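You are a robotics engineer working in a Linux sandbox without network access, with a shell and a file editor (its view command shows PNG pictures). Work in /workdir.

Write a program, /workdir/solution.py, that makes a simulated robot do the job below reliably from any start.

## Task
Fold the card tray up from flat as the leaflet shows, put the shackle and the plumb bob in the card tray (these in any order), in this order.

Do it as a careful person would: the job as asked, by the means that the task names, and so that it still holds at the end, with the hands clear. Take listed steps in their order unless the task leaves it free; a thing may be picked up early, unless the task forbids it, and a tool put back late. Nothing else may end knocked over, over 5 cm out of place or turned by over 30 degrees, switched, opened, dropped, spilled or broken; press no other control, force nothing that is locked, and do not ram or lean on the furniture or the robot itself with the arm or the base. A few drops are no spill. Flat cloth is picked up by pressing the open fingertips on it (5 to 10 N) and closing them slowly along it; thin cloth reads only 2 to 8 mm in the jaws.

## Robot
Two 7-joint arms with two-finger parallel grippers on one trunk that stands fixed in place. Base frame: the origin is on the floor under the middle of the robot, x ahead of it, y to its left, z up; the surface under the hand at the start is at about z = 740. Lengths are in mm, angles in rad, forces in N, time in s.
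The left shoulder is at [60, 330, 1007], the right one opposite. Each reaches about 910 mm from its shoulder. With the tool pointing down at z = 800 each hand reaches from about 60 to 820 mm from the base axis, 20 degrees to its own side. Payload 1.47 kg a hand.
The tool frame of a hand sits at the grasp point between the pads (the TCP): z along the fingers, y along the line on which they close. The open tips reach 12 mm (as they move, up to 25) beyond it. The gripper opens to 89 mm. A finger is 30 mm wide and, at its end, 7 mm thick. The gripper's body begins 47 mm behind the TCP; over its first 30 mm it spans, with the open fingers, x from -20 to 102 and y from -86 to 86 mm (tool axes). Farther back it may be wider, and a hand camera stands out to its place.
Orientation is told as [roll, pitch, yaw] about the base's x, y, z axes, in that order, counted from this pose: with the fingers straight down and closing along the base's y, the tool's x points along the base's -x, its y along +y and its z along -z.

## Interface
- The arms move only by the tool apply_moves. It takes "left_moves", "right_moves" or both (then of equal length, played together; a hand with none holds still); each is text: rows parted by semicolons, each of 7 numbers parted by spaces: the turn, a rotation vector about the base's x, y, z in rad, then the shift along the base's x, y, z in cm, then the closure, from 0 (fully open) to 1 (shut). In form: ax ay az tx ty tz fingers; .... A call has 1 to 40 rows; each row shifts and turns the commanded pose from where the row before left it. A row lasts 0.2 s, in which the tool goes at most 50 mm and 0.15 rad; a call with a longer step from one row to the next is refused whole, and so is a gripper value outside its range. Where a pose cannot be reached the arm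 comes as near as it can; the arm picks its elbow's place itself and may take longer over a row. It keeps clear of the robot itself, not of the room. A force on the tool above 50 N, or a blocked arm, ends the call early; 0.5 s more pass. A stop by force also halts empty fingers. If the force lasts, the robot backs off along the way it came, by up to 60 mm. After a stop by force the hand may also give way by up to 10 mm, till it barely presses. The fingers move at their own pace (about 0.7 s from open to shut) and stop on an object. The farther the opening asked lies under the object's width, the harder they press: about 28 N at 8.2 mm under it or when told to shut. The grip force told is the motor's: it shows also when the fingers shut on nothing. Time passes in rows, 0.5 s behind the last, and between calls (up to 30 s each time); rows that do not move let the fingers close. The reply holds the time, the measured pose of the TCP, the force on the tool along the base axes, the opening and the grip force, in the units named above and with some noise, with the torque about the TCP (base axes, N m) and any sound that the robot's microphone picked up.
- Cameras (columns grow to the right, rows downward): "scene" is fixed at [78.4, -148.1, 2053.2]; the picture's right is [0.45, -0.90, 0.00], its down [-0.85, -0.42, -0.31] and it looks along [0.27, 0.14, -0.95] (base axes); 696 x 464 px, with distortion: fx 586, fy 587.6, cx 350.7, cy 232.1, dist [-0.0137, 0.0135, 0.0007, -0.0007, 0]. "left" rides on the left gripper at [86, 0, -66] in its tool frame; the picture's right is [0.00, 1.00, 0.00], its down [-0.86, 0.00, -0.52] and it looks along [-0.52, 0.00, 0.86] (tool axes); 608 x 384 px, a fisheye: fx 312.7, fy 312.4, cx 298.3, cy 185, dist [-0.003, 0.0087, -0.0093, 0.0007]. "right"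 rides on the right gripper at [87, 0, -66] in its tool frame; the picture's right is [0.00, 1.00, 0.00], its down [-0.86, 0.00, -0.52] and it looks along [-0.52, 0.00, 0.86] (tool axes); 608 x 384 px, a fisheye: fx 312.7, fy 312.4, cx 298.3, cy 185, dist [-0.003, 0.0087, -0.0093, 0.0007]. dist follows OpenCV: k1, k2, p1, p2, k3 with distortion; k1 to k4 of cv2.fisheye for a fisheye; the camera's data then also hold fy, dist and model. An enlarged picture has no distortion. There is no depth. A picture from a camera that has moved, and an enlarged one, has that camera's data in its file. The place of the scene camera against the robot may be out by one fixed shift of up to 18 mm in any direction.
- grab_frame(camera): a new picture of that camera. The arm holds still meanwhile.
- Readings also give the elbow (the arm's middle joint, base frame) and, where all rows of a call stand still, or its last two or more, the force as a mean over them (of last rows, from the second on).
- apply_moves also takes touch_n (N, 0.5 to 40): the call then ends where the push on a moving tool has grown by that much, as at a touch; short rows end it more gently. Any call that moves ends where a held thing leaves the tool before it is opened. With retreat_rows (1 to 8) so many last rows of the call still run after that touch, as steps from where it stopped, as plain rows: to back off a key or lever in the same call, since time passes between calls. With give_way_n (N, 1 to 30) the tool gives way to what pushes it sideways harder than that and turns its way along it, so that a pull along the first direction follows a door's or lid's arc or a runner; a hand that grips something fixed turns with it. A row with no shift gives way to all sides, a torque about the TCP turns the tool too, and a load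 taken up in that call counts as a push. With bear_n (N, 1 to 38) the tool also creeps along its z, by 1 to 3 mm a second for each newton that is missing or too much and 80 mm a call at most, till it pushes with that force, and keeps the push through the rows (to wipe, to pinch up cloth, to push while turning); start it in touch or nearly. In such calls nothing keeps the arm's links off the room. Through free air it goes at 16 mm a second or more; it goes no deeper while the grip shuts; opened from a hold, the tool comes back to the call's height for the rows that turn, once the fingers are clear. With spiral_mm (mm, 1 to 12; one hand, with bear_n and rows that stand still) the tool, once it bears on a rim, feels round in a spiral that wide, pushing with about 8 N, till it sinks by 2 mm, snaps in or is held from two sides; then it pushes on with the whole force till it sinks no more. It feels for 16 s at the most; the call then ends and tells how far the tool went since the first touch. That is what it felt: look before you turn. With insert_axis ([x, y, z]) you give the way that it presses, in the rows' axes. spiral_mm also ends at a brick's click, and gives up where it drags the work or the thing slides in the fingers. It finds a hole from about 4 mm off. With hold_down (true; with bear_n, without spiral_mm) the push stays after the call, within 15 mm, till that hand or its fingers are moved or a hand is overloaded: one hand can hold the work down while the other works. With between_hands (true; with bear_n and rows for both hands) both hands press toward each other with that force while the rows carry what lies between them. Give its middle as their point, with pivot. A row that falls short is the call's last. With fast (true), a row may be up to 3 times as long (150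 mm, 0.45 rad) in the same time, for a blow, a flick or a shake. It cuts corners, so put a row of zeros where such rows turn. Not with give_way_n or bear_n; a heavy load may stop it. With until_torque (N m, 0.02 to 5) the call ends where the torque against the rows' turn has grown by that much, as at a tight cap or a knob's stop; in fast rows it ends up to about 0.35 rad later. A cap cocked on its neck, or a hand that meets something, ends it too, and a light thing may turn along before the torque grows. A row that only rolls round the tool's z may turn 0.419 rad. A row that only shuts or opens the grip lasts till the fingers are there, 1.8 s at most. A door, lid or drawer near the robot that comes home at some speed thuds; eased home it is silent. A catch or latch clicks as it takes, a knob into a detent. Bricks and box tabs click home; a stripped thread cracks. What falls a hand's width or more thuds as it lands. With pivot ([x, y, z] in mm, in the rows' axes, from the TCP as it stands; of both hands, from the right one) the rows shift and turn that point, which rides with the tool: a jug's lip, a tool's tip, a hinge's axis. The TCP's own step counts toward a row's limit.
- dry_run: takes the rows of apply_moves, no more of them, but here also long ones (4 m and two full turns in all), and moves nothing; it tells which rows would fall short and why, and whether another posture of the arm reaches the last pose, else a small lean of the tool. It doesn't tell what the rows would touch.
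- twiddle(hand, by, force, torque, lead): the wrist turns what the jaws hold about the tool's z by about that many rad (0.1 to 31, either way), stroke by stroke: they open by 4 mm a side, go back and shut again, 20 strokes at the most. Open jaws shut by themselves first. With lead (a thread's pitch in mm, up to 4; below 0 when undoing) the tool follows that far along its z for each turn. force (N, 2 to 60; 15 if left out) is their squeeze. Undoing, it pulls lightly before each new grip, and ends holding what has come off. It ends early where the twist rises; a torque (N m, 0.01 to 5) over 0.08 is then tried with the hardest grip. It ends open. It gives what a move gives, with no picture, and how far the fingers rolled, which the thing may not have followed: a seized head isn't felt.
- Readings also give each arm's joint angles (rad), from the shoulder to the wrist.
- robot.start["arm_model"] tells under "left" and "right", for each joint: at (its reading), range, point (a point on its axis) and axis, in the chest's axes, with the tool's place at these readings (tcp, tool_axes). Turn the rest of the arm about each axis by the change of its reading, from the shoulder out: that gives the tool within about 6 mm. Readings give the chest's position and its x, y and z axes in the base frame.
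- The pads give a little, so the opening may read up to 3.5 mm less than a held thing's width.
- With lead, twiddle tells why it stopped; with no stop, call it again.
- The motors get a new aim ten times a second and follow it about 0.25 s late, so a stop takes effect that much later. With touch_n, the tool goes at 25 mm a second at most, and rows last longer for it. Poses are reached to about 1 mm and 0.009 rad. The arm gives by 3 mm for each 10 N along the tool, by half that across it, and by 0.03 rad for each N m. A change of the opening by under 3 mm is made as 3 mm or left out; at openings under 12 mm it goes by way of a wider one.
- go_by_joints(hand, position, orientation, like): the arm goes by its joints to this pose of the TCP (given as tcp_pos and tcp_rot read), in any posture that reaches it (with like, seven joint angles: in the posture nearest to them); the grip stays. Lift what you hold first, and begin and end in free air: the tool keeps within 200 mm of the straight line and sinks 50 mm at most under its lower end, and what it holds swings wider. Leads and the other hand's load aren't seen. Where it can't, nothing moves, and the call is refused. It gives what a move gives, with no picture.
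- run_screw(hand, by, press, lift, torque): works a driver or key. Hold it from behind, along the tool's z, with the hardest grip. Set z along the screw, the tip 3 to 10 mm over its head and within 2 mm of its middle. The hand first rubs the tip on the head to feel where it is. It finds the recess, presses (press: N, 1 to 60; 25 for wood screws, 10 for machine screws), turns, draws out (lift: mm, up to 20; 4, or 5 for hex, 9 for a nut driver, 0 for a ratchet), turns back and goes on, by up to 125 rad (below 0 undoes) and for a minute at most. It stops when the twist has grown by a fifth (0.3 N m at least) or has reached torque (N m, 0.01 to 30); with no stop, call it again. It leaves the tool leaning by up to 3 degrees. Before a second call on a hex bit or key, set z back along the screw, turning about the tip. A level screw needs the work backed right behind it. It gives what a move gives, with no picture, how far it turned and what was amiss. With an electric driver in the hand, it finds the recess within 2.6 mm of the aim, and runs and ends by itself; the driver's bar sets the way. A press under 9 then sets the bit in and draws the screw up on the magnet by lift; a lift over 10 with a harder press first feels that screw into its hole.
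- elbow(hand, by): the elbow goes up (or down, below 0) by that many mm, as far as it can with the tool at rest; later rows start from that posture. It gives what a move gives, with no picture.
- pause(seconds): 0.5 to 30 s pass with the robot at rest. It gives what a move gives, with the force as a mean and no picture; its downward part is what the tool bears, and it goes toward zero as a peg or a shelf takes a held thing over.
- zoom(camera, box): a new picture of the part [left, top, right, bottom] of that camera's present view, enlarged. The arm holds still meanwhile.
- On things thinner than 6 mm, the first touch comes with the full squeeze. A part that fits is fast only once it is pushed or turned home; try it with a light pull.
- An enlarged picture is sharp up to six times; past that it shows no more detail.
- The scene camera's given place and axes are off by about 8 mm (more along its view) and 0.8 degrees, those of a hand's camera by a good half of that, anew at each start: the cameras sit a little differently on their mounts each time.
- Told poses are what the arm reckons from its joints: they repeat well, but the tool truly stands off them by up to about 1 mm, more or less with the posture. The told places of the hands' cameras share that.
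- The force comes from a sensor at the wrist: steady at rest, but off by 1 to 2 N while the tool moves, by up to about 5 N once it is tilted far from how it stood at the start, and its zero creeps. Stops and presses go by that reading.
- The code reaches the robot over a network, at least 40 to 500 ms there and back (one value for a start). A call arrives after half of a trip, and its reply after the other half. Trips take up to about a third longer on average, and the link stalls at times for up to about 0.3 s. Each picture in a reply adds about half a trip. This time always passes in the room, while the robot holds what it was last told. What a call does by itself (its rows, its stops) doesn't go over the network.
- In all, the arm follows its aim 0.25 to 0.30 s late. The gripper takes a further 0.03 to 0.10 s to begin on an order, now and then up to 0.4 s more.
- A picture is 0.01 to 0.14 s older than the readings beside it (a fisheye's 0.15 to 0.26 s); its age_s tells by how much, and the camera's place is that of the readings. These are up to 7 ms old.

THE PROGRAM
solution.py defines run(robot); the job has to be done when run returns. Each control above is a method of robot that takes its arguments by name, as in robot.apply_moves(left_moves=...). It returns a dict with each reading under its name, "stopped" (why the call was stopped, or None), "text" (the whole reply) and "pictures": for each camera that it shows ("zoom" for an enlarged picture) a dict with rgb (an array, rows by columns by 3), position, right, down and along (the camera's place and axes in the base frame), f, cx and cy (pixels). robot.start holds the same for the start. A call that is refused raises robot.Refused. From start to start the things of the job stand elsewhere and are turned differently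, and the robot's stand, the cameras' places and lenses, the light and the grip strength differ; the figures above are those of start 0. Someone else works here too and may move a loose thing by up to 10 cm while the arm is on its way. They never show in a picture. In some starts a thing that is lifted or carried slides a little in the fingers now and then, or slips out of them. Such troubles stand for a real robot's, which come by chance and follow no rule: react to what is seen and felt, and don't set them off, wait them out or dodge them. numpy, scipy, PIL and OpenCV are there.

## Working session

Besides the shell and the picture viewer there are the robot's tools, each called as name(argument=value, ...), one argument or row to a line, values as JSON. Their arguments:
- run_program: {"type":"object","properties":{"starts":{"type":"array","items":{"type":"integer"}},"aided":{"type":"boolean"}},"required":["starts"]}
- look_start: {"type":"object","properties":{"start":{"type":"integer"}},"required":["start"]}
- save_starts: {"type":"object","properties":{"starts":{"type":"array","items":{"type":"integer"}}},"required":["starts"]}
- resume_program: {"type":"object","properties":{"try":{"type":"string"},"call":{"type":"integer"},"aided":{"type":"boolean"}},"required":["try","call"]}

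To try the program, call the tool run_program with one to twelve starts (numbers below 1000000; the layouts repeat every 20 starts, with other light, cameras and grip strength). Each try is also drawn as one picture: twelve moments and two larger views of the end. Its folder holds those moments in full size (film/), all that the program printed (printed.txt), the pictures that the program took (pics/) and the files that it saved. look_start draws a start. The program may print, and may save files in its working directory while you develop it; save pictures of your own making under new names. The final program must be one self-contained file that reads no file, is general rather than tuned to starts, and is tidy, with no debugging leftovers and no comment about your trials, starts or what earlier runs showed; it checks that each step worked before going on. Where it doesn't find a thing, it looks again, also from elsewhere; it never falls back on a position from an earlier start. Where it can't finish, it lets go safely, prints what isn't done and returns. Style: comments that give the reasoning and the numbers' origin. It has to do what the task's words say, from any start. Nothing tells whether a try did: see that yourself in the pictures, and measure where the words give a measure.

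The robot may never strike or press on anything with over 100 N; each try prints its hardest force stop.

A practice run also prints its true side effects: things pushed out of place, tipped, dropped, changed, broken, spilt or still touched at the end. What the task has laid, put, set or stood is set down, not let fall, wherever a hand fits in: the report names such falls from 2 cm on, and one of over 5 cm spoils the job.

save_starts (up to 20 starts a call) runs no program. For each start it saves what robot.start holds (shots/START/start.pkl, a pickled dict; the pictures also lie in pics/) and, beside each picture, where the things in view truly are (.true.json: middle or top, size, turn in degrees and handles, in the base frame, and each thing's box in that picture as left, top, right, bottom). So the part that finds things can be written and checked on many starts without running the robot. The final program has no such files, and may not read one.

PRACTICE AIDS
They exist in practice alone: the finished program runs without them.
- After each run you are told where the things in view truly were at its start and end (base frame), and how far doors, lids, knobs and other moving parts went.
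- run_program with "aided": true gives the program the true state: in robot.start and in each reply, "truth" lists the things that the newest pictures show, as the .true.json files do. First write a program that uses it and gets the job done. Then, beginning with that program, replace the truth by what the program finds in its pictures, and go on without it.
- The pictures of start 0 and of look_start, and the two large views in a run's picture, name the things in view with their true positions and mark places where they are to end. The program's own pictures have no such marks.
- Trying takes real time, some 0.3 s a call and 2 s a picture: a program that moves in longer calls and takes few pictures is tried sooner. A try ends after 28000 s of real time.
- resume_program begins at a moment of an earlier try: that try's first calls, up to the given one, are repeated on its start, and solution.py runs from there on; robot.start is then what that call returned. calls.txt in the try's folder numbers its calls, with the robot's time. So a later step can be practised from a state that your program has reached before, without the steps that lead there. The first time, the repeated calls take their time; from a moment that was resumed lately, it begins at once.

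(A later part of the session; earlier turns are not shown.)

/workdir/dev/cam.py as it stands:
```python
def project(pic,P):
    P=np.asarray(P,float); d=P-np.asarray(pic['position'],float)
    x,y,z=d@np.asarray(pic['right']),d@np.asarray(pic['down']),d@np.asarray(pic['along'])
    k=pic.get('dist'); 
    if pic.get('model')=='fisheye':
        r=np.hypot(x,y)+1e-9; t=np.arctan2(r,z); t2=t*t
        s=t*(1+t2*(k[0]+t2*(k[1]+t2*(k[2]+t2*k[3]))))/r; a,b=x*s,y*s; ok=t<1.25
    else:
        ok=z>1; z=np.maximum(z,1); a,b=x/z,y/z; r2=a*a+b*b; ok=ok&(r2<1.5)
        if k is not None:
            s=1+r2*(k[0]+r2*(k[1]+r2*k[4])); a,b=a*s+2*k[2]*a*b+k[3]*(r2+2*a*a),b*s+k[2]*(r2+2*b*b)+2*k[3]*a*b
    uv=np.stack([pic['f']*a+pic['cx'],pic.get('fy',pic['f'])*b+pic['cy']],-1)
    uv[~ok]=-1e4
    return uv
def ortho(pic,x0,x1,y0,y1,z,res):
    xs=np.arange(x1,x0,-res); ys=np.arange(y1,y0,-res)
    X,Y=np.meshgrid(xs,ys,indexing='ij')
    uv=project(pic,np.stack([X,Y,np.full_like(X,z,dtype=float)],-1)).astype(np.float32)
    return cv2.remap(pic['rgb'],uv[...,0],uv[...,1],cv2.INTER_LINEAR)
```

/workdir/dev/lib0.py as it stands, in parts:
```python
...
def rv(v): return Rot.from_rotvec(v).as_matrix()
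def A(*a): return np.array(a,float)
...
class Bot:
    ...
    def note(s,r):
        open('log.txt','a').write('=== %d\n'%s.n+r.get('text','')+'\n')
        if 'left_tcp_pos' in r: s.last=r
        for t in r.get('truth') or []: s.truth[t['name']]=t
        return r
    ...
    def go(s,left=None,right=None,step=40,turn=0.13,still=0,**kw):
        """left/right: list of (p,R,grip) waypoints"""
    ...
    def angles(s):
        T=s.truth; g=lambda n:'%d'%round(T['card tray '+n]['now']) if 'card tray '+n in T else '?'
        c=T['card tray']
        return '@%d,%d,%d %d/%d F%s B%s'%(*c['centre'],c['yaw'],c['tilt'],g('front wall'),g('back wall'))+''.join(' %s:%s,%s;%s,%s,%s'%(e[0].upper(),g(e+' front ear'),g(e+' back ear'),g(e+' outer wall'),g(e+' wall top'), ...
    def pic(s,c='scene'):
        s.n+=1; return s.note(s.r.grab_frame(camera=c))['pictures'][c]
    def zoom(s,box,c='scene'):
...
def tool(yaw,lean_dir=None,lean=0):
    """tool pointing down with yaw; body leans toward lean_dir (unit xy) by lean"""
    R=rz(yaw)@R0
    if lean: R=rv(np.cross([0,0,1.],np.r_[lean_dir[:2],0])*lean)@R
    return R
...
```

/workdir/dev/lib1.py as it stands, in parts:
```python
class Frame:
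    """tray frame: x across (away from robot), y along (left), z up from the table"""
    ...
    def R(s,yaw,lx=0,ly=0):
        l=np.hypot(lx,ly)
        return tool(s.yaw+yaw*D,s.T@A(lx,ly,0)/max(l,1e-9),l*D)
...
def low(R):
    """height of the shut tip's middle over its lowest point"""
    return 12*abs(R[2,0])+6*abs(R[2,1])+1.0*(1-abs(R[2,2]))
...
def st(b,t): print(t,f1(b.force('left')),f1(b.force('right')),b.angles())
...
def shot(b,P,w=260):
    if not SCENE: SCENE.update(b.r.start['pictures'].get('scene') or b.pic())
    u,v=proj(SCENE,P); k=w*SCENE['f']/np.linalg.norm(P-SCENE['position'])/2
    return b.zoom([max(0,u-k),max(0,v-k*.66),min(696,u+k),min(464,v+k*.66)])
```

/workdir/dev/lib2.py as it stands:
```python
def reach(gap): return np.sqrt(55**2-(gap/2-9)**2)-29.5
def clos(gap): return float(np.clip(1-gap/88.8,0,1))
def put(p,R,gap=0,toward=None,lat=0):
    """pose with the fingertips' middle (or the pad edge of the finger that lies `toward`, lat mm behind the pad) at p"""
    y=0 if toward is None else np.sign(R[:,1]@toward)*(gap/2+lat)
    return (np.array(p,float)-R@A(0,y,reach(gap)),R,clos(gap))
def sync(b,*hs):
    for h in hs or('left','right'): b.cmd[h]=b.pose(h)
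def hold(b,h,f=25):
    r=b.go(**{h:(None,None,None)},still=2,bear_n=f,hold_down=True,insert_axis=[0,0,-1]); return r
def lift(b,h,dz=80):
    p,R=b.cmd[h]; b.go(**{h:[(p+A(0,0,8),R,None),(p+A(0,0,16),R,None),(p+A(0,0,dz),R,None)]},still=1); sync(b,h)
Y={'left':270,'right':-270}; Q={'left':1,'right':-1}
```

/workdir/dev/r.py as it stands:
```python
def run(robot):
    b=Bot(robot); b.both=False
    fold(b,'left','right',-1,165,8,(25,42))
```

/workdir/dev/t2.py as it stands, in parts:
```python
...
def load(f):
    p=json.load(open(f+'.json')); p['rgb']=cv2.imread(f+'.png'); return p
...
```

View /workdir/v/b.png

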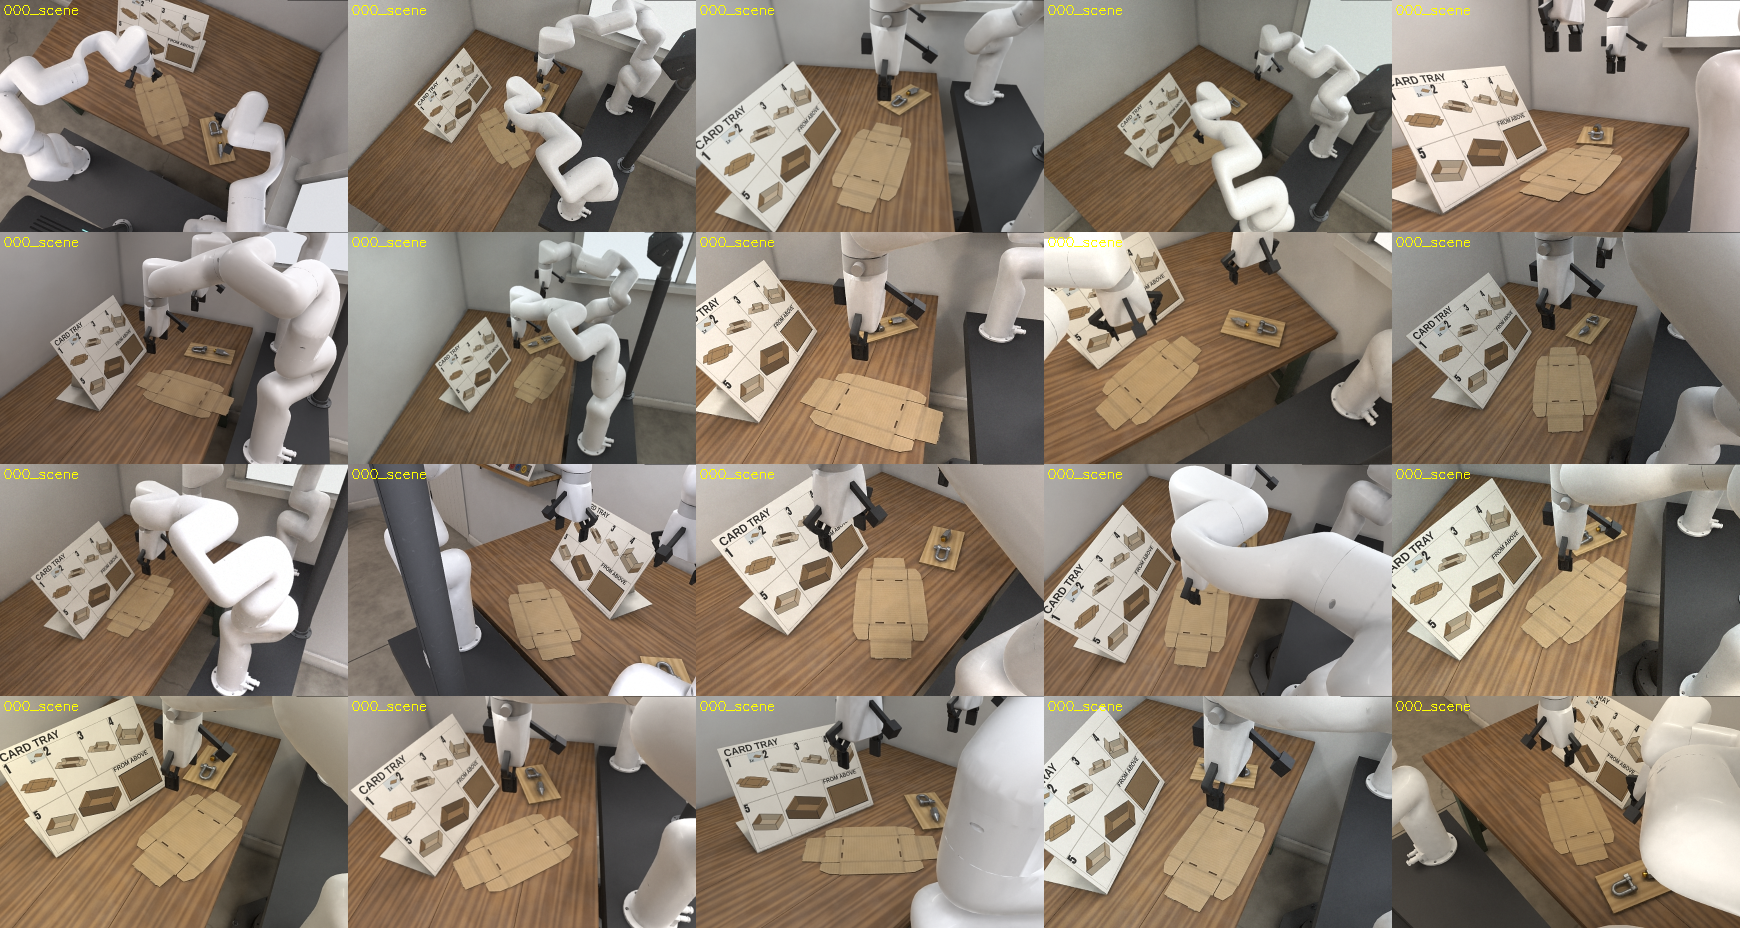

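```bash
cd /workdir; cat > dev/truth.py <<'E'
import pickle,json,numpy as np,glob
def truth(s):
    T={}
    for c in('scene','left','right'):
        d=json.load(open(f'/workdir/shots/{s}/pics/000_{c}.true.json'))
        for t in (d if isinstance(d,list) else d.get('things')): T[t['name']]=t
    return T
def start(s): return pickle.load(open(f'/workdir/shots/{s}/start.pkl','rb'))
E
python3 - <<'E'
exec(open('dev/truth.py').read())
import matplotlib
E
python3 - <<'E'
exec(open('/workdir/dev/truth.py').read()); exec(open('/workdir/dev/cam.py').read())
import cv2
ims=[]
for s in range(20):
    d=start(s); T=truth(s)
    g=lambda n:'%d,%d/%d'%(*T[n]['centre'][:2],T[n]['yaw']) if n in T else None
    print(s,'tray',g('card tray'),'leaf',g('leaflet'),'board',g('goods board'),'L',np.round(d['left_tcp_pos']).astype(int),'R',np.round(d['right_tcp_pos']).astype(int))
    im=ortho(d['pictures']['scene'],50,850,-450,550,740,3.)[:,:,::-1].copy()
    for n in('card tray','leaflet','goods board'):
        if n not in T: continue
        t=T[n]; a=np.radians(t['yaw']); w,h=(386,209) if n=='card tray' else t['size'][:2]
        P=np.array([[1,1],[1,-1],[-1,-1],[-1,1]])*[w/2,h/2]@np.array([[np.cos(a),np.sin(a)],[-np.sin(a),np.cos(a)]])+t['centre'][:2]
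        cv2.polylines(im,[np.int32(np.c_[(550-P[:,1])/3,(850-P[:,0])/3])],1,(0,255,0))
    for x in range(100,850,100): cv2.line(im,(0,int((850-x)/3)),(6,int((850-x)/3)),(0,255,255)); cv2.line(im,(180,int((850-x)/3)),(186,int((850-x)/3)),(0,255,255))
    cv2.putText(im,str(s),(10,20),0,0.7,(0,0,255),2); ims.append(im)
cv2.imwrite('/workdir/v/a.png',np.vstack([np.hstack(ims[i:i+5]) for i in range(0,20,5)]))
E
```

```text
0 tray 467,109/45 leaf None board 432,-198/-53 L [480 184 992] R [ 403 -228 1072]
1 tray 533,151/149 leaf None board 470,-193/2 L [ 427  180 1020] R [ 443 -132 1013]
2 tray 471,99/80 leaf None board 382,-271/-38 L [ 435  158 1068] R [ 439 -304 1002]
3 tray 572,41/-110 leaf None board 666,-280/88 L [ 436  155 1060] R [ 493 -351 1022]
4 tray 434,123/94 leaf 653,266/-85 board 509,-175/21 L [ 405  224 1063] R [ 467 -244  983]
5 tray 394,151/176 leaf 745,163/-87 board 376,-145/-87 L [471 218 988] R [ 442 -138  989]
6 tray 354,-24/-109 leaf 691,62/-105 board 404,-305/132 L [ 462   16 1018] R [ 401 -356 1083]
7 tray 437,122/173 leaf None board 469,-264/-51 L [ 433  163 1001] R [ 543 -318 1000]
8 tray 447,186/109 leaf None board 457,-222/132 L [ 427  179 1030] R [ 434 -159 1050]
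9 tray 429,146/-65 leaf None board 453,-196/172 L [ 415  206 1060] R [ 414 -208 1054]
10 tray 529,156/93 leaf None board 409,-193/-125 L [ 411  213 1028] R [ 442 -139  998]
11 tray 329,248/-115 leaf 637,274/-103 board 409,-191/-43 L [ 406  222 1053] R [ 488  -67 1034]
12 tray 402,146/-49 leaf 663,239/-78 board 418,-168/21 L [ 440  267 1034] R [ 433 -163 1008]
13 tray 466,168/-73 leaf None board 433,-211/-164 L [ 401  230 1053] R [ 440 -145 1018]
14 tray 424,98/-119 leaf None board 423,-185/-47 L [437 154 989] R [ 426 -179 1038]
15 tray 419,111/74 leaf None board 474,-196/-2 L [438 149 994] R [ 486 -223  982]
16 tray 415,184/40 leaf 676,98/-101 board 407,-135/-155 L [ 418  198 1025] R [ 524  -86 1018]
17 tray 453,83/-133 leaf None board 455,-202/-125 L [ 446  126 1038] R [ 400 -232 1047]
18 tray 467,138/88 leaf None board 576,-155/103 L [ 410  213 1060] R [ 378 -101 1078]
19 tray 474,128/-117 leaf None board 434,-178/69 L [ 433  163 1015] R [ 434 -159 1017]Traceback (most recent call last):
  File "<stdin>", line 2, in <module>
ModuleNotFoundError: No module named 'matplotlib'
```

View /workdir/v/a.png

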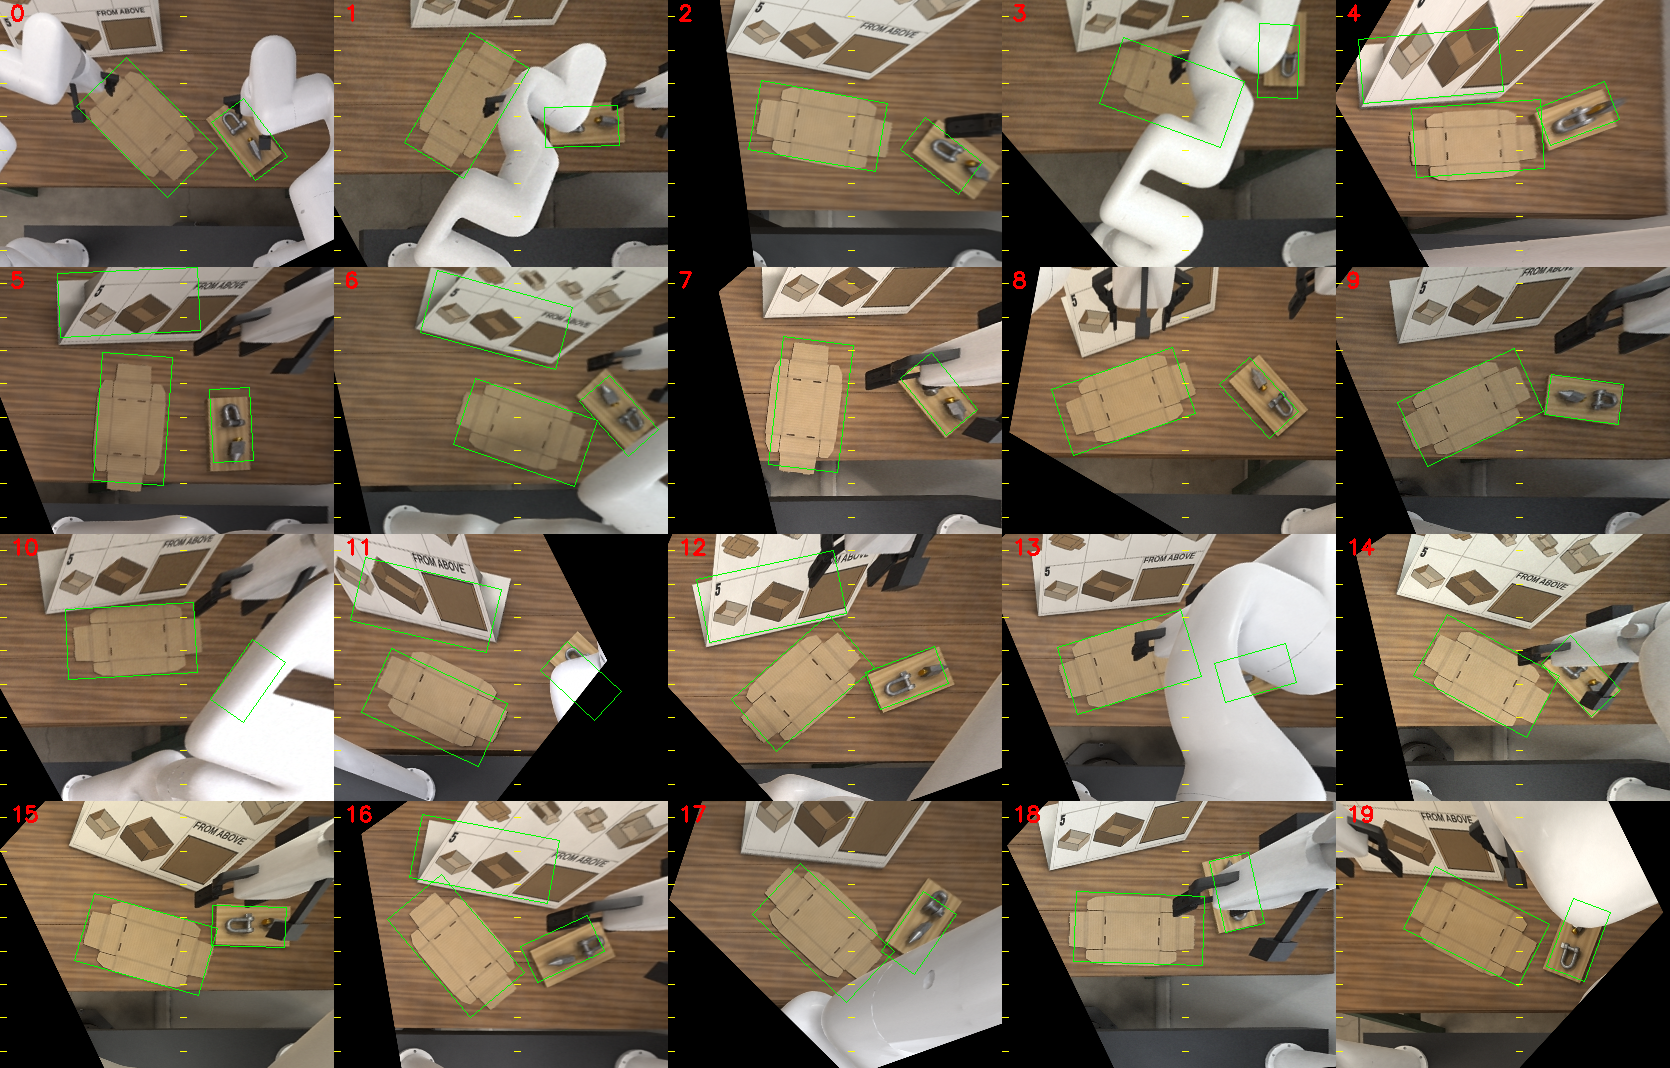

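```bash
cd /workdir; cat > dev/e6.py <<'E'
def jt(b,t=''): print(t,'J',*[np.round(b.last[h+'_joint angles'],1) for h in Q],'elb',np.round(b.last['right_elbow']))
def elb(b,h='right'):
    b.note(b.r.elbow(hand=h,by=200)); b.n+=1; sync(b,h)
def tilt(b,H,M,s,first,top=66):
    """H holds the wall on side s, M lifts the edge opposite"""
    F=Frame(b); out=F.T@A(-s,0,0); G=44
    Rh=F.R(Y[H],s*15,Q[H]*10); R=lambda l:F.R(Y[M],-s*l,0 if first else Q[M]*10)
    W=lambda x,z,l:put(F.P(s*x,0,z),R(l),G,out)
    b.go(**{H:put(F.P(s*80,0,70),Rh),M:W(-112,70,8 if first else 20)},still=1); sync(b); jt(b); elb(b); jt(b)
    b.go(**{H:put(F.P(s*80,0,5+low(Rh)),Rh),M:W(-112,8,8 if first else 20)},still=1)
    hold(b,H)
    if first:
        b.go(**{M:W(-112,-5,8)},step=3,touch_n=3)
        z0=(b.cmd[M][0]-W(-112,0,8)[0])[2]-0.3
        b.go(**{M:W(-112,z0,8)})
        way=lambda th,dr:W(56.5-(160.5-dr)*np.cos(th*D),z0+(160.5-dr)*np.sin(th*D),8+th*0.3)
        S=((0,5),(3,6),(8,9),(15,10),(25,10),(35,9),(45,8),(55,7),(top,7))
    else:
        def way(th,dr):
            a=(th+8)*D; r=156-dr; l=20*D
            return W(56.5-r*np.cos(a)+15*np.sin(l),1.5+r*np.sin(a)-15*np.cos(l),20)
        S=((0,3),(5,4),(15,5),(25,5),(35,5),(45,5),(55,5),(top,5),(top+6,5))
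    b.go(**{M:[way(*a) for a in S[:4]]},step=6); st(b,'tilt')
    b.go(**{M:[way(*a) for a in S[4:]]},step=12); st(b,'tilt'); jt(b)
    b.go(**{M:[way(50,8),way(35,6),way(20,4),way(10,0),way(8,-12)]},step=15)
    lift(b,M,60); lift(b,H); st(b,'free')
def fold(b,H,M,s,top,lh,lm):
    """M folds the long wall on side s"""
    F=Frame(b); inw=F.T@A(-s,0,0)
    Rh=F.R(Y[H],-s*lh,Q[H]*18); Rm=F.R(Y[M],s*lm,Q[M]*18)
    W=lambda x,z:put(F.P(s*x,0,z),Rm,0,inw,7)
    b.go(**{H:put(F.P(-s*12,Q[H]*5,80),Rh),M:W(112,80)},still=2); sync(b); elb(b)
    b.go(**{H:put(F.P(-s*12,Q[H]*5,5+low(Rh)),Rh),M:W(112,13)})
    hold(b,H); jt(b)
    def way(a):
        if a<=85: return W(53+48*np.cos(a*D),max(13,48*np.sin(a*D)-12))
        return W(56.5+38*np.cos(a*D)+1.5*np.sin(a*D),1.5+38*np.sin(a*D)-1.5*np.cos(a*D)+3)
    b.go(**{M:[way(a) for a in (25,40,55,70,85)]},step=8); st(b,'fold')
    b.go(**{M:[way(a) for a in (100,115,130,145,top)]},step=8); st(b,'fold'); jt(b)
    shot(b,F.P(0,0,50),400)
    b.go(**{M:[W(35,36),W(60,45),W(80,50),W(85,90)]},step=15)
    lift(b,H); st(b,'rel')
def hold_end(b,H,e,M,park):
    F=Frame(b); Rh=F.R(Y[H],0,-e*12)
    b.go(**{H:put(F.P(0,-e*45,80),Rh,50),M:park},still=2); sync(b); elb(b)
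    b.go(**{H:put(F.P(0,-e*45,5+low(Rh)),Rh,50)}); hold(b,H)
def ears(b,H,M,e,top=165):
    F=Frame(b); R=F.R(Y[M])
    hold_end(b,H,e,M,put(F.P(90,e*120,80),R)); jt(b)
    for s in(1,-1):
        F=Frame(b)
        def way(a,z=20,back=0):
            c,n=np.cos(a*D),np.sin(a*D); w=1.5+15*abs(n)+14*abs(c)+back
            return put(F.P(s*(64-33*n+w*c),e*(85+33*c+w*n),z),R)
        b.go(**{M:[way(-10,80,8),way(-10,20,8)]},step=25)
        b.go(**{M:[way(a) for a in range(0,91,15)]},step=10); st(b,'ear 90')
        b.go(**{M:[way(a) for a in (105,120,135,150,top)]},step=10); st(b,'ear top')
        if s==1: shot(b,F.P(0,0,50),400)
        b.go(**{M:[way(a) for a in (150,135,120,105,90)]+[way(85,80)]},step=15); st(b,'ear rel')
    lift(b,H)
def run0(robot):
    b=Bot(robot); b.both=False
    Rl=tool(0)
    b.go(left=put(A(434,123,770),Rl),still=3)
    b.go(left=put(A(434,123,745),Rl),still=1)
    b.go(left=put(A(355,160,745),Rl),step=6,bear_n=10); lift(b,'left',100)
    b.go(left=[(A(450,230,900),tool(a*D),1) for a in(90,180,270)],right=[(A(300,0,900),tool(-a*D),0) for a in(90,180,270)])
    tilt(b,'right','left',-1,True)
    tilt(b,'left','right',1,False)
    fold(b,'right','left',1,155,22,23)
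    fold(b,'left','right',-1,155,10,23); print('calls',b.n)
    ears(b,'right','left',1)
    ears(b,'left','right',-1)
    st(b,'end'); shot(b,Frame(b).P(0,0,50),400)
E
echo 'run=run0' > dev/r.py; ./mk dev/lib0.py dev/lib1.py dev/lib2.py dev/e6.py dev/r.py
```

```text
(no output)
```

run_program(
  starts=[4],
  aided=true,
)

```text
start 4: the program ran to its end; ended at 155 s after 72 calls; force stops 0; side effects: none; picture: runs/019_start4/film.png
truly, at the start (base frame, mm): card tray middle [434.0, 123.0, 741.0], turned 94.0 degrees; shackle middle [490.0, -125.0, 759.0], turned 21.0 degrees; card tray inside top [430.0, 123.0, 743.0], turned 94.0 degrees; plumb bob middle [529.0, -227.0, 761.0], turned 101.0 degrees; goods board middle [509.0, -175.0, 744.0], turned 21.0 degrees; card tray left inner wall middle [446.0, -43.0, 741.0], turned to -0.0 degrees (shut 90.0, open 0.0); card tray right outer wall middle [426.0, 236.0, 741.0], turned to 0.0 degrees (shut 90.0, open 0.0); card tray right wall top middle [424.0, 263.0, 741.0], turned to -0.0 degrees (shut 90.0, open 0.0); card tray right back ear middle [347.0, 227.0, 741.0], turned to -0.0 degrees (shut 90.0, open 0.0); card tray right inner wall middle [422.0, 290.0, 741.0], turned to -0.0 degrees (shut 90.0, open 0.0); card tray left wall top middle [444.0, -16.0, 741.0], turned to -0.0 degrees (shut 90.0, open 0.0); card tray right front ear middle [505.0, 238.0, 741.0], turned to -0.0 degrees (shut 90.0, open 0.0); card tray back wall middle [354.0, 118.0, 741.0], turned to -0.0 degrees (shut 90.0, open 0.0); leaflet middle [653.0, 266.0, 873.0], turned -85.0 degrees; card tray front wall middle [514.0, 129.0, 741.0], turned to -0.0 degrees (shut 90.0, open 0.0); card tray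 left outer wall middle [442.0, 11.0, 741.0], turned to 0.0 degrees (shut 90.0, open 0.0)
truly, at the end (base frame, mm): card tray middle [376.0, 151.0, 741.0], turned 92.0 degrees; shackle middle [490.0, -125.0, 759.0], turned 21.0 degrees; card tray inside top [372.0, 151.0, 743.0], turned 92.0 degrees; plumb bob middle [529.0, -227.0, 761.0], turned 101.0 degrees; card tray right back ear middle [331.0, 239.0, 772.0], turned to 81.5 degrees (shut 90.0, open 0.0); card tray right front ear middle [416.0, 241.0, 771.0], turned to 82.0 degrees (shut 90.0, open 0.0); card tray right outer wall middle [373.0, 264.0, 742.0], turned to 0.1 degrees (shut 90.0, open 0.0); card tray left back ear middle [336.0, 61.0, 772.0], turned to 80.7 degrees (shut 90.0, open 0.0); card tray back wall middle [311.0, 150.0, 764.0], turned to 67.4 degrees (shut 90.0, open 0.0); card tray front wall middle [442.0, 153.0, 764.0], turned to 69.2 degrees (shut 90.0, open 0.0); card tray right wall top middle [372.0, 291.0, 742.0], turned to -0.0 degrees (shut 90.0, open 0.0); card tray left front ear middle [421.0, 65.0, 771.0], turned to 82.9 degrees (shut 90.0, open 0.0); card tray left outer wall middle [380.0, 39.0, 742.0], turned to 0.0 degrees (shut 90.0, open 0.0); card tray left wall top middle [380.0, 12.0, 742.0], turned to -0.0 degrees (shut 90.0, open 0.0); card tray right inner wall middle [372.0, 318.0, 742.0], turned to -0.0 degrees (shut 90.0, open 0.0); card tray left inner wall middle [381.0, -15.0, 742.0], turned to -0.0 degrees (shut 90.0, open 0.0)
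truly, parts that move: card tray left inner wall turns from 90 (shut) to 0 (open) degrees: -0 at the start, -0 to -0 on the way, -0 at the end; card tray right outer wall turns from 90 (shut) to 0 (open) degrees: 0 at the start, 0 to 3.2 on the way, 0.1 at the end; card tray right wall top turns from 90 (shut) to 0 (open) degrees: -0 at the start, -0 to -0 on the way, -0 at the end; card tray right back ear turns from 90 (shut) to 0 (open) degrees: -0 at the start, -8 to 158.3 on the way, 81.5 at the end; card tray right inner wall turns from 90 (shut) to 0 (open) degrees: -0 at the start, -0 to -0 on the way, -0 at the end; card tray left wall top turns from 90 (shut) to 0 (open) degrees: -0 at the start, -0 to -0 on the way, -0 at the end; card tray right front ear turns from 90 (shut) to 0 (open) degrees: -0 at the start, -13.1 to 155.9 on the way, 82 at the end; card tray back wall turns from 90 (shut) to 0 (open) degrees: -0 at the start, -0 to 138.8 on the way, 67.4 at the end
ld (4.5,1.4,14.6) (-5.0,-7.0,24.4) @372,152,741 92/0 F140 B26 L:-9,0;0,0,0 R:-9,0;0,0,0
 J [ 0.3  0.3 -0.   2.3  0.5  1.   1.5] [ 1.4  0.5 -0.5  2.3 -0.4 -0.1  3.1] elb [ 106. -152. 1241.]
rel (0.5,-0.5,0.7) (-0.5,0.1,0.0) @371,150,741 92/0 F74 B26 L:-3,0;0,0,0 R:-3,0;0,0,0
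   stopped: stopped in row 5 (right hand): the arm was blocked; the commanded pose is now the measured one
 J [0.3 0.1 0.  2.5 0.6 0.6 1.4] [ 2.1  0.5 -0.7  2.5  0.2 -0.1  2.8] elb [   7. -160. 1245.]
fold (-2.2,2.7,25.2) (-7.2,-3.4,11.5) @376,151,741 92/0 F74 B77 L:-3,0;0,0,0 R:-3,0;0,0,0
fold (-2.2,2.4,25.2) (-5.1,-2.4,10.8) @376,151,741 92/0 F74 B138 L:-3,-6;0,0,0 R:-3,-6;0,0,0
 J [0.3 0.1 0.  2.5 0.6 0.6 1.4] [ 1.7  0.5 -0.6  2.3  0.3 -0.1  2.5] elb [  64. -152. 1246.]
rel (0.4,-0.4,0.3) (-0.1,-0.2,-0.2) @374,151,741 92/0 F74 B72 L:-3,-1;0,0,0 R:-3,-1;0,0,0
calls 43
 J [ 0.2 -0.  -0.   2.5  0.   0.7  1.7] [ 1.2  0.5 -0.3  2.1  0.6  0.5  2. ] elb [ 137. -167. 1244.]
ear 90 (0.3,1.2,0.2) (-5.6,-6.8,25.6) @375,151,741 92/0 F86 B72 L:-3,-1;0,0,0 R:91,-1;0,0,0
ear top (-0.3,0.5,0.5) (-5.5,-6.6,25.3) @375,151,741 92/0 F69 B72 L:-3,-1;0,0,0 R:156,-1;0,0,0
ear rel (-0.2,0.0,0.1) (-5.4,-6.3,25.1) @375,152,741 92/0 F69 B72 L:-3,-1;0,0,0 R:82,-1;0,0,0
ear 90 (-0.5,1.4,1.7) (-5.0,-6.0,24.9) @376,152,741 92/0 F69 B87 L:-3,-1;0,0,0 R:82,90;0,0,0
ear top (0.4,0.1,0.2) (-4.8,-5.7,24.4) @376,152,741 92/0 F69 B68 L:-3,-1;0,0,0 R:82,158;0,0,0
ear rel (-0.2,-0.3,0.3) (-4.6,-5.9,24.5) @376,152,741 92/0 F69 B68 L:-3,-1;0,0,0 R:82,82;0,0,0
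   stopped: stopped in row 3 (right hand): the held thing left the tool; the commanded pose is now the measured one
 J [ 0.4  0.  -0.1  2.7  0.6  0.4  1.4] [ 1.   0.4 -0.3  1.9  0.1  0.9  2.2] elb [ 165. -203. 1255.]
ear 90 (-6.7,0.2,24.4) (-0.1,-0.8,0.2) @376,151,741 92/0 F87 B68 L:88,-1;0,0,0 R:82,82;0,0,0
ear top (-6.7,0.4,24.3) (-0.6,0.1,-0.2) @376,151,741 92/0 F69 B68 L:156,-1;0,0,0 R:82,82;0,0,0
ear rel (-6.7,0.5,24.2) (-0.5,0.1,-0.3) @376,151,741 92/0 F69 B68 L:83,-1;0,0,0 R:82,82;0,0,0
ear 90 (-5.9,0.5,24.3) (-0.6,-0.6,0.5) @376,151,741 92/0 F69 B84 L:83,88;0,0,0 R:82,82;0,0,0
ear top (-6.0,0.3,24.2) (0.5,-0.3,0.1) @376,151,741 92/0 F69 B68 L:83,157;0,0,0 R:82,82;0,0,0
ear rel (-5.9,0.6,24.2) (-0.2,0.4,-0.5) @376,151,741 92/0 F69 B67 L:83,81;0,0,0 R:82,82;0,0,0
   stopped: stopped in row 3 (left hand): the held thing left the tool; the commanded pose is now the measured one
end (0.4,-0.6,0.1) (-0.3,0.5,-0.3) @376,151,741 92/0 F69 B67 L:83,81;0,0,0 R:82,82;0,0,0
```

```bash
cd /workdir; head -16 runs/019_start4/printed.txt | cut -c1-160;  ./mont b 3 0.75 runs/019_start4/pics/*zoom.png runs/019_start4/film/11*.png; grep -B8 -A12 "blocked" runs/019_start4/log.txt | grep -E "right_|===|blocked"
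```

```text
 J [0.4 0.2 0.  2.2 0.1 0.9 2. ] [ 0.9  0.2  0.2  2.3 -0.5  0.4  3.1] elb [ 123. -228. 1280.]
 J [0.4 0.2 0.  2.2 0.1 0.9 2. ] [ 0.9  0.2  0.2  2.3 -0.5  0.4  3.1] elb [ 123. -228. 1280.]
tilt (13.5,2.0,2.6) (-5.1,-9.6,26.3) @371,152,755 94/13 F7 B13 L:0,0;2,0,0 R:0,0;2,0,0
tilt (2.6,-0.2,1.5) (-5.2,-9.4,27.0) @341,151,795 94/64 F7 B62 L:0,-2;4,0,0 R:0,-1;3,0,0
 J [ 0.4  0.  -0.   2.2  0.2  1.4  1.9] [ 1.3  0.4 -0.1  2.3 -0.5  0.2  3.1] elb [ 117. -178. 1257.]
free (0.1,-0.1,0.4) (-0.5,-0.2,-0.4) @370,148,741 94/0 F1 B21 L:0,0;1,0,0 R:0,0;1,0,0
 J [ 0.3  0.2 -0.   2.2  0.3  1.   1.7] [ 1.7  0.2 -0.6  2.3 -0.4  0.3  3.1] elb [  69. -219. 1283.]
 J [ 0.3  0.2 -0.   2.2  0.3  1.   1.7] [ 1.7  0.2 -0.6  2.3 -0.4  0.3  3.1] elb [  69. -219. 1283.]
tilt (-6.0,2.6,25.2) (-1.4,-1.3,-1.2) @376,148,761 94/20 F20 B42 L:0,0;1,0,0 R:0,0;2,0,0
tilt (-2.6,2.0,23.9) (-3.8,-0.9,3.6) @410,150,794 94/69 F68 B48 L:0,0;1,0,0 R:0,0;2,0,0
 J [ 0.3  0.4 -0.   2.2  0.4  0.8  1.7] [ 1.6  0.3 -0.7  2.   0.1  0.5  2.4] elb [  88. -193. 1270.]
free (0.5,-0.4,0.1) (-0.2,-0.2,0.0) @371,150,741 92/0 F24 B26 L:0,0;1,0,0 R:0,0;1,0,0
 J [ 0.2  0.5 -0.   1.9  0.5  1.1  1.5] [ 1.4  0.5 -0.5  2.3 -0.5 -0.1  3.1] elb [ 108. -153. 1241.]
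fold (4.8,-0.1,9.1) (-5.1,-7.2,24.6) @372,151,741 92/0 F89 B26 L:0,0;1,0,0 R:0,0;0,0,0
fold (4.5,1.4,14.6) (-5.0,-7.0,24.4) @372,152,741 92/0 F140 B26 L:-9,0;0,0,0 R:-9,0;0,0,0
 J [ 0.3  0.3 -0.   2.3  0.5  1.   1.5] [ 1.4  0.5 -0.5  2.3 -0.4 -0.1  3.1] elb [ 106. -152. 1241.]
right_joint angles: [2.368, 0.335, -1.101, 2.477, -0.005, 0.093, 2.894]
right_elbow: [7.1, -214.1, 1276.1]
stopped in row 5 (right hand): the arm was blocked; the commanded pose is now the measured one
=== 35
right_tcp_pos: [248.1, 137.2, 839.0]
right_tcp_rot: [-0.41, -0.304, 1.672]
```

View /workdir/v/b.png

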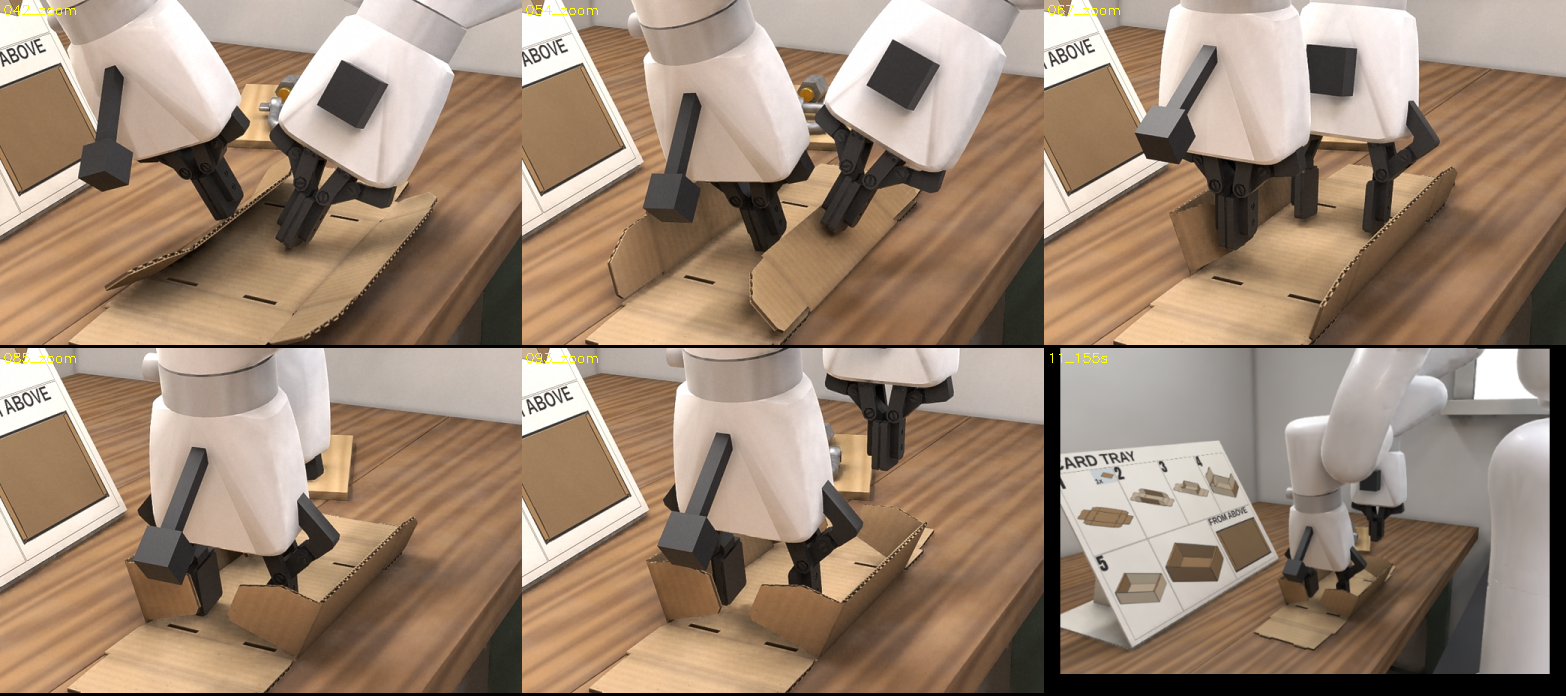

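```bash
cd /workdir; cat > dev/kin.py <<'E'
class Arm:
    def __init__(s,start,h):
        m=start['arm_model'][h]; s.q0=np.array(m['at']); s.lim=np.array(m['range'])
        C=np.array(start['chest axes']).T; c=np.array(start['chest position'])
        s.pt=np.array(m['point'])@C.T+c; s.ax=np.array(m['axis'])@C.T; s.tcp=C@m['tcp']+c; s.R=C@np.array(m['tool_axes']).T
    def fk(s,q):
        R=np.eye(3); t=np.zeros(3); P=[];Z=[]
        for p,a,d in zip(s.pt,s.ax,q-s.q0):
            P.append(R@p+t); Z.append(R@a); Q=rv(a/np.linalg.norm(a)*d); t=t+R@(p-Q@p); R=R@Q
        return R@s.tcp+t,R@s.R,np.array(P),np.array(Z)
    def ik(s,p,R,q,j3=0.):
        q=np.array(q,float); q[2]=j3; k=[0,1,3,4,5,6]
        for i in range(100):
            t,Q,P,Z=s.fk(q); e=np.r_[(p-t)/300,Rot.from_matrix(R@Q.T).as_rotvec()]
            if np.abs(e).max()<1e-4: return q
            J=np.vstack([np.cross(Z,t-P).T/300,Z.T])[:,k]
            d=np.linalg.solve(J.T@J+1e-4*np.eye(6),J.T@e); q[k]+=d*min(1,0.3/np.abs(d).max())
        return None
E
cat > dev/t3.py <<'E'
for f in('lib0','lib1','lib2','kin','truth'): exec(open(f'/workdir/dev/{f}.py').read())
d=start(4); Ar={h:Arm(d,h) for h in Q}
np.set_printoptions(precision=2)
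def T(h,x,y,z,yaw,lx,ly,j3=0):
    l=np.hypot(lx,ly); R=tool(yaw*D,A(lx,ly,0)/max(l,1e-9),l*D); p,_,_=put(A(x,y,740+z),R)
    q=A(np.arctan2(y-330*Q[h],x-60),0.2,0,2.3,0,0.7,0); q[6]=-np.pi+q[0]-yaw*D+(2*np.pi if h=='left' else 0)
    q=Ar[h].ik(p,R,q,j3)
    print(h[0],(x,y,z),yaw,(lx,ly),q,None if q is None else np.round(Ar[h].fk(q)[2][3]))
for x in(240,330):
  for a in((-23,0),(-23,18),(-23,-18),(-10,0)):
    T('right',x,150,10,-90,*a); T('left',x,150,10,270,*a)
T('right',460,150,10,-90,23,0);T('right',460,150,10,-90,23,-18);T('right',350,150,3,-90,15,-18);T('right',350,150,3,-90,-22,0);T('left',350,150,3,270,-22,0)
E
python3 dev/t3.py
```

```text
r (240, 150, 10) -90 (-23, 0) [ 1.33  0.42  0.    2.14 -0.72  0.61  0.37] [  99. -168. 1253.]
l (240, 150, 10) 270 (-23, 0) [ 1.24 -2.87  0.    3.88 -0.41  1.96  2.62] [ 18. 452. 739.]
r (240, 150, 10) -90 (-23, 18) [ 1.4   0.61  0.    1.8  -0.51  1.06  0.16] [  95. -122. 1217.]
l (240, 150, 10) 270 (-23, 18) [ 0.86 -1.91  0.    3.72 -0.13  0.83  2.5 ] [-131.  553.  959.]
r (240, 150, 10) -90 (-23, -18) [ 1.2   0.35  0.    2.3  -1.41  0.26  0.98] [ 114. -190. 1264.]
l (240, 150, 10) 270 (-23, -18) [ 1.13 -0.14  0.    2.89 -0.83  0.7   3.43] [  65.  319. 1304.]
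r (240, 150, 10) -90 (-10, 0) [ 1.26  0.41  0.    2.12 -0.31  0.57 -0.05] [ 110. -172. 1254.]
l (240, 150, 10) 270 (-10, 0) [ 0.8  -0.34  0.    3.1  -0.44  0.29  2.79] [  26.  365. 1300.]
r (330, 150, 10) -90 (-23, 0) [ 1.16  0.48  0.    2.05 -0.73  0.57  0.2 ] [ 134. -163. 1242.]
l (330, 150, 10) 270 (-23, 0) [ 0.52 -0.09  0.    2.86  4.79  0.2  -2.73] [  82.  317. 1303.]
r (330, 150, 10) -90 (-23, 18) [ 1.25  0.67  0.    1.71 -0.57  1.03  0.04] [ 131. -119. 1204.]
l (330, 150, 10) 270 (-23, 18) [ 0.63 -0.04  0.    2.74  2.91  0.08 -0.7 ] [  94.  305. 1301.]
r (330, 150, 10) -90 (-23, -18) [ 1.01  0.43  0.    2.19 -1.38  0.17  0.78] [ 151. -186. 1251.]
l (330, 150, 10) 270 (-23, -18) [ 0.84  0.    0.    2.74 -1.01  0.61 -2.97] [  95.  291. 1300.]
r (330, 150, 10) -90 (-10, 0) [ 1.1   0.5   0.    1.99 -0.28  0.59 -0.24] [ 144. -164. 1240.]
l (330, 150, 10) 270 (-10, 0) [ 0.57 -0.1   0.    2.88 -0.42  0.23  2.55] [  79.  318. 1304.]
r (460, 150, 10) -90 (23, 0) [ 0.76  1.07  0.    0.94  0.28  1.43 -0.89] [ 264. -135. 1100.]
r (460, 150, 10) -90 (23, -18) [ 0.7   0.85  0.    1.39  0.57  1.08 -1.19] [ 256. -166. 1160.]
r (350, 150, 3) -90 (15, -18) [ 0.9   0.56  0.    1.94  0.67  0.67 -1.2 ] [ 183. -173. 1228.]
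r (350, 150, 3) -90 (-22, 0) [ 1.12  0.52  0.    2.01 -0.7   0.55  0.14] [ 144. -159. 1235.]
l (350, 150, 3) 270 (-22, 0) [ 1.04  0.19  0.    2.7   1.74 -0.33  0.83] [ 114.  239. 1285.]
```

```bash
cd /workdir; python3 - <<'E'
s=open('dev/lib2.py').read()
s=s.replace("""    p,R=b.cmd[h]; b.go(**{h:[(p+A(0,0,8),R,None),(p+A(0,0,16),R,None),(p+A(0,0,dz),R,None)]},still=1); sync(b,h)""",
"""    p,R=b.cmd[h]; r=b.go(**{h:[(p+A(0,0,8),R,None),(p+A(0,0,16),R,None),(p+A(0,0,dz),R,None)]},still=1)
    if r['stopped']: b.go(**{h:(p+A(0,0,dz),R,None)},still=1)
    sync(b,h)""")
open('dev/lib2.py','w').write(s)
E
cat > dev/e7.py <<'E'
def flap(b,H,M,e):
    F=Frame(b); out=F.T@A(0,e,0); G=44; yaw=180*Q[M]
    W=lambda u,z,l:put(F.P(0,e*u,z),F.R(yaw,0,e*l),G,out)
    hold_end(b,H,e,M,W(200,80,8)); F=Frame(b); jt(b)
    b.go(**{M:W(200,8,8)},still=1)
    b.go(**{M:W(200,-5,8)},step=3,touch_n=3)
    z0=(b.cmd[M][0]-W(200,0,8)[0])[2]-0.3
    b.go(**{M:W(200,z0,8)})
    way=lambda th,dr:W(89+(101.5-dr)*np.cos(th*D),z0+(101.5-dr)*np.sin(th*D),8+min(th,50)*0.25)
    for a in((0,3),(3,4),(8,5),(15,6),(25,7),(40,8),(60,10),(80,12)):
        b.go(**{M:way(*a)},step=6)
        if a[0] in(0,8,25,60): st(b,'flap %d'%a[0])
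    for u,z in((85,90),(68,85),(55,74),(47,58)):
        b.go(**{M:W(u,z,20)},step=8); st(b,'over %d'%u)
    shot(b,F.P(0,e*60,50),330)
    b.go(**{M:[W(55,76,20),W(70,88,20),W(100,92,20),W(130,88,20),W(160,85,20),W(165,115,20)]},step=15); st(b,'rel')
    shot(b,F.P(0,e*60,50),330); print('calls',b.n)
def roll(b,H,M,e):
    F=Frame(b); out=F.T@A(0,e,0); G=40; yaw=180*Q[M]
    C=lambda u,z,l:put(F.P(0,e*u,z),F.R(yaw,0,e*l),G,-out,7)
    O=lambda u,z,l,g:put(F.P(0,e*u,z),F.R(yaw,0,e*l),g,out)
    b.go(**{M:[C(155,110,22),C(155,70,22)]},step=25)
    for u,z,l in((135,72,22),(115,80,22),(90,85,22),(68,83,20),(55,73,15),(47,57,12)):
        b.go(**{M:C(u,z,l)},step=8)
        if u in(115,68,47): st(b,'roll %d'%u)
    shot(b,F.P(0,e*60,50),330)
    for u,z,l,g in((92,38,8,38),(91,28,4,34),(91,18,0,28),(91,14,0,20),(91,14,0,14),(90.5,14,0,10)):
        b.go(**{M:O(u,z,l,g)},step=5,still=1); st(b,'down %d gap %.1f %.0fN'%(z,b.last[M+'_finger_gap'],b.last[M+'_grip_force']))
        if g in(28,10): shot(b,F.P(0,e*60,50),330)
    b.go(**{M:(None,None,1)},still=2); st(b,'shut gap %.1f'%b.last[M+'_finger_gap'])
    b.go(**{M:(None,None,clos(30))},still=2); st(b,'open')
    lift(b,M,90); st(b,'up'); shot(b,F.P(0,e*60,50),330)
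E
cat > dev/r.py <<'E'
def run(robot):
    b=Bot(robot); b.both=False
    lift(b,'left')
    flap(b,'right','left',1)
    roll(b,'right','left',1)
E
./mk dev/lib0.py dev/lib1.py dev/lib2.py dev/e6.py dev/e7.py dev/r.py; tail -5 runs/019_start4/calls.txt
```

```text
68 148.2 s apply_moves
69 150.5 s apply_moves
70 153.3 s apply_moves
71 154.5 s apply_moves
72 154.8 s zoom
```

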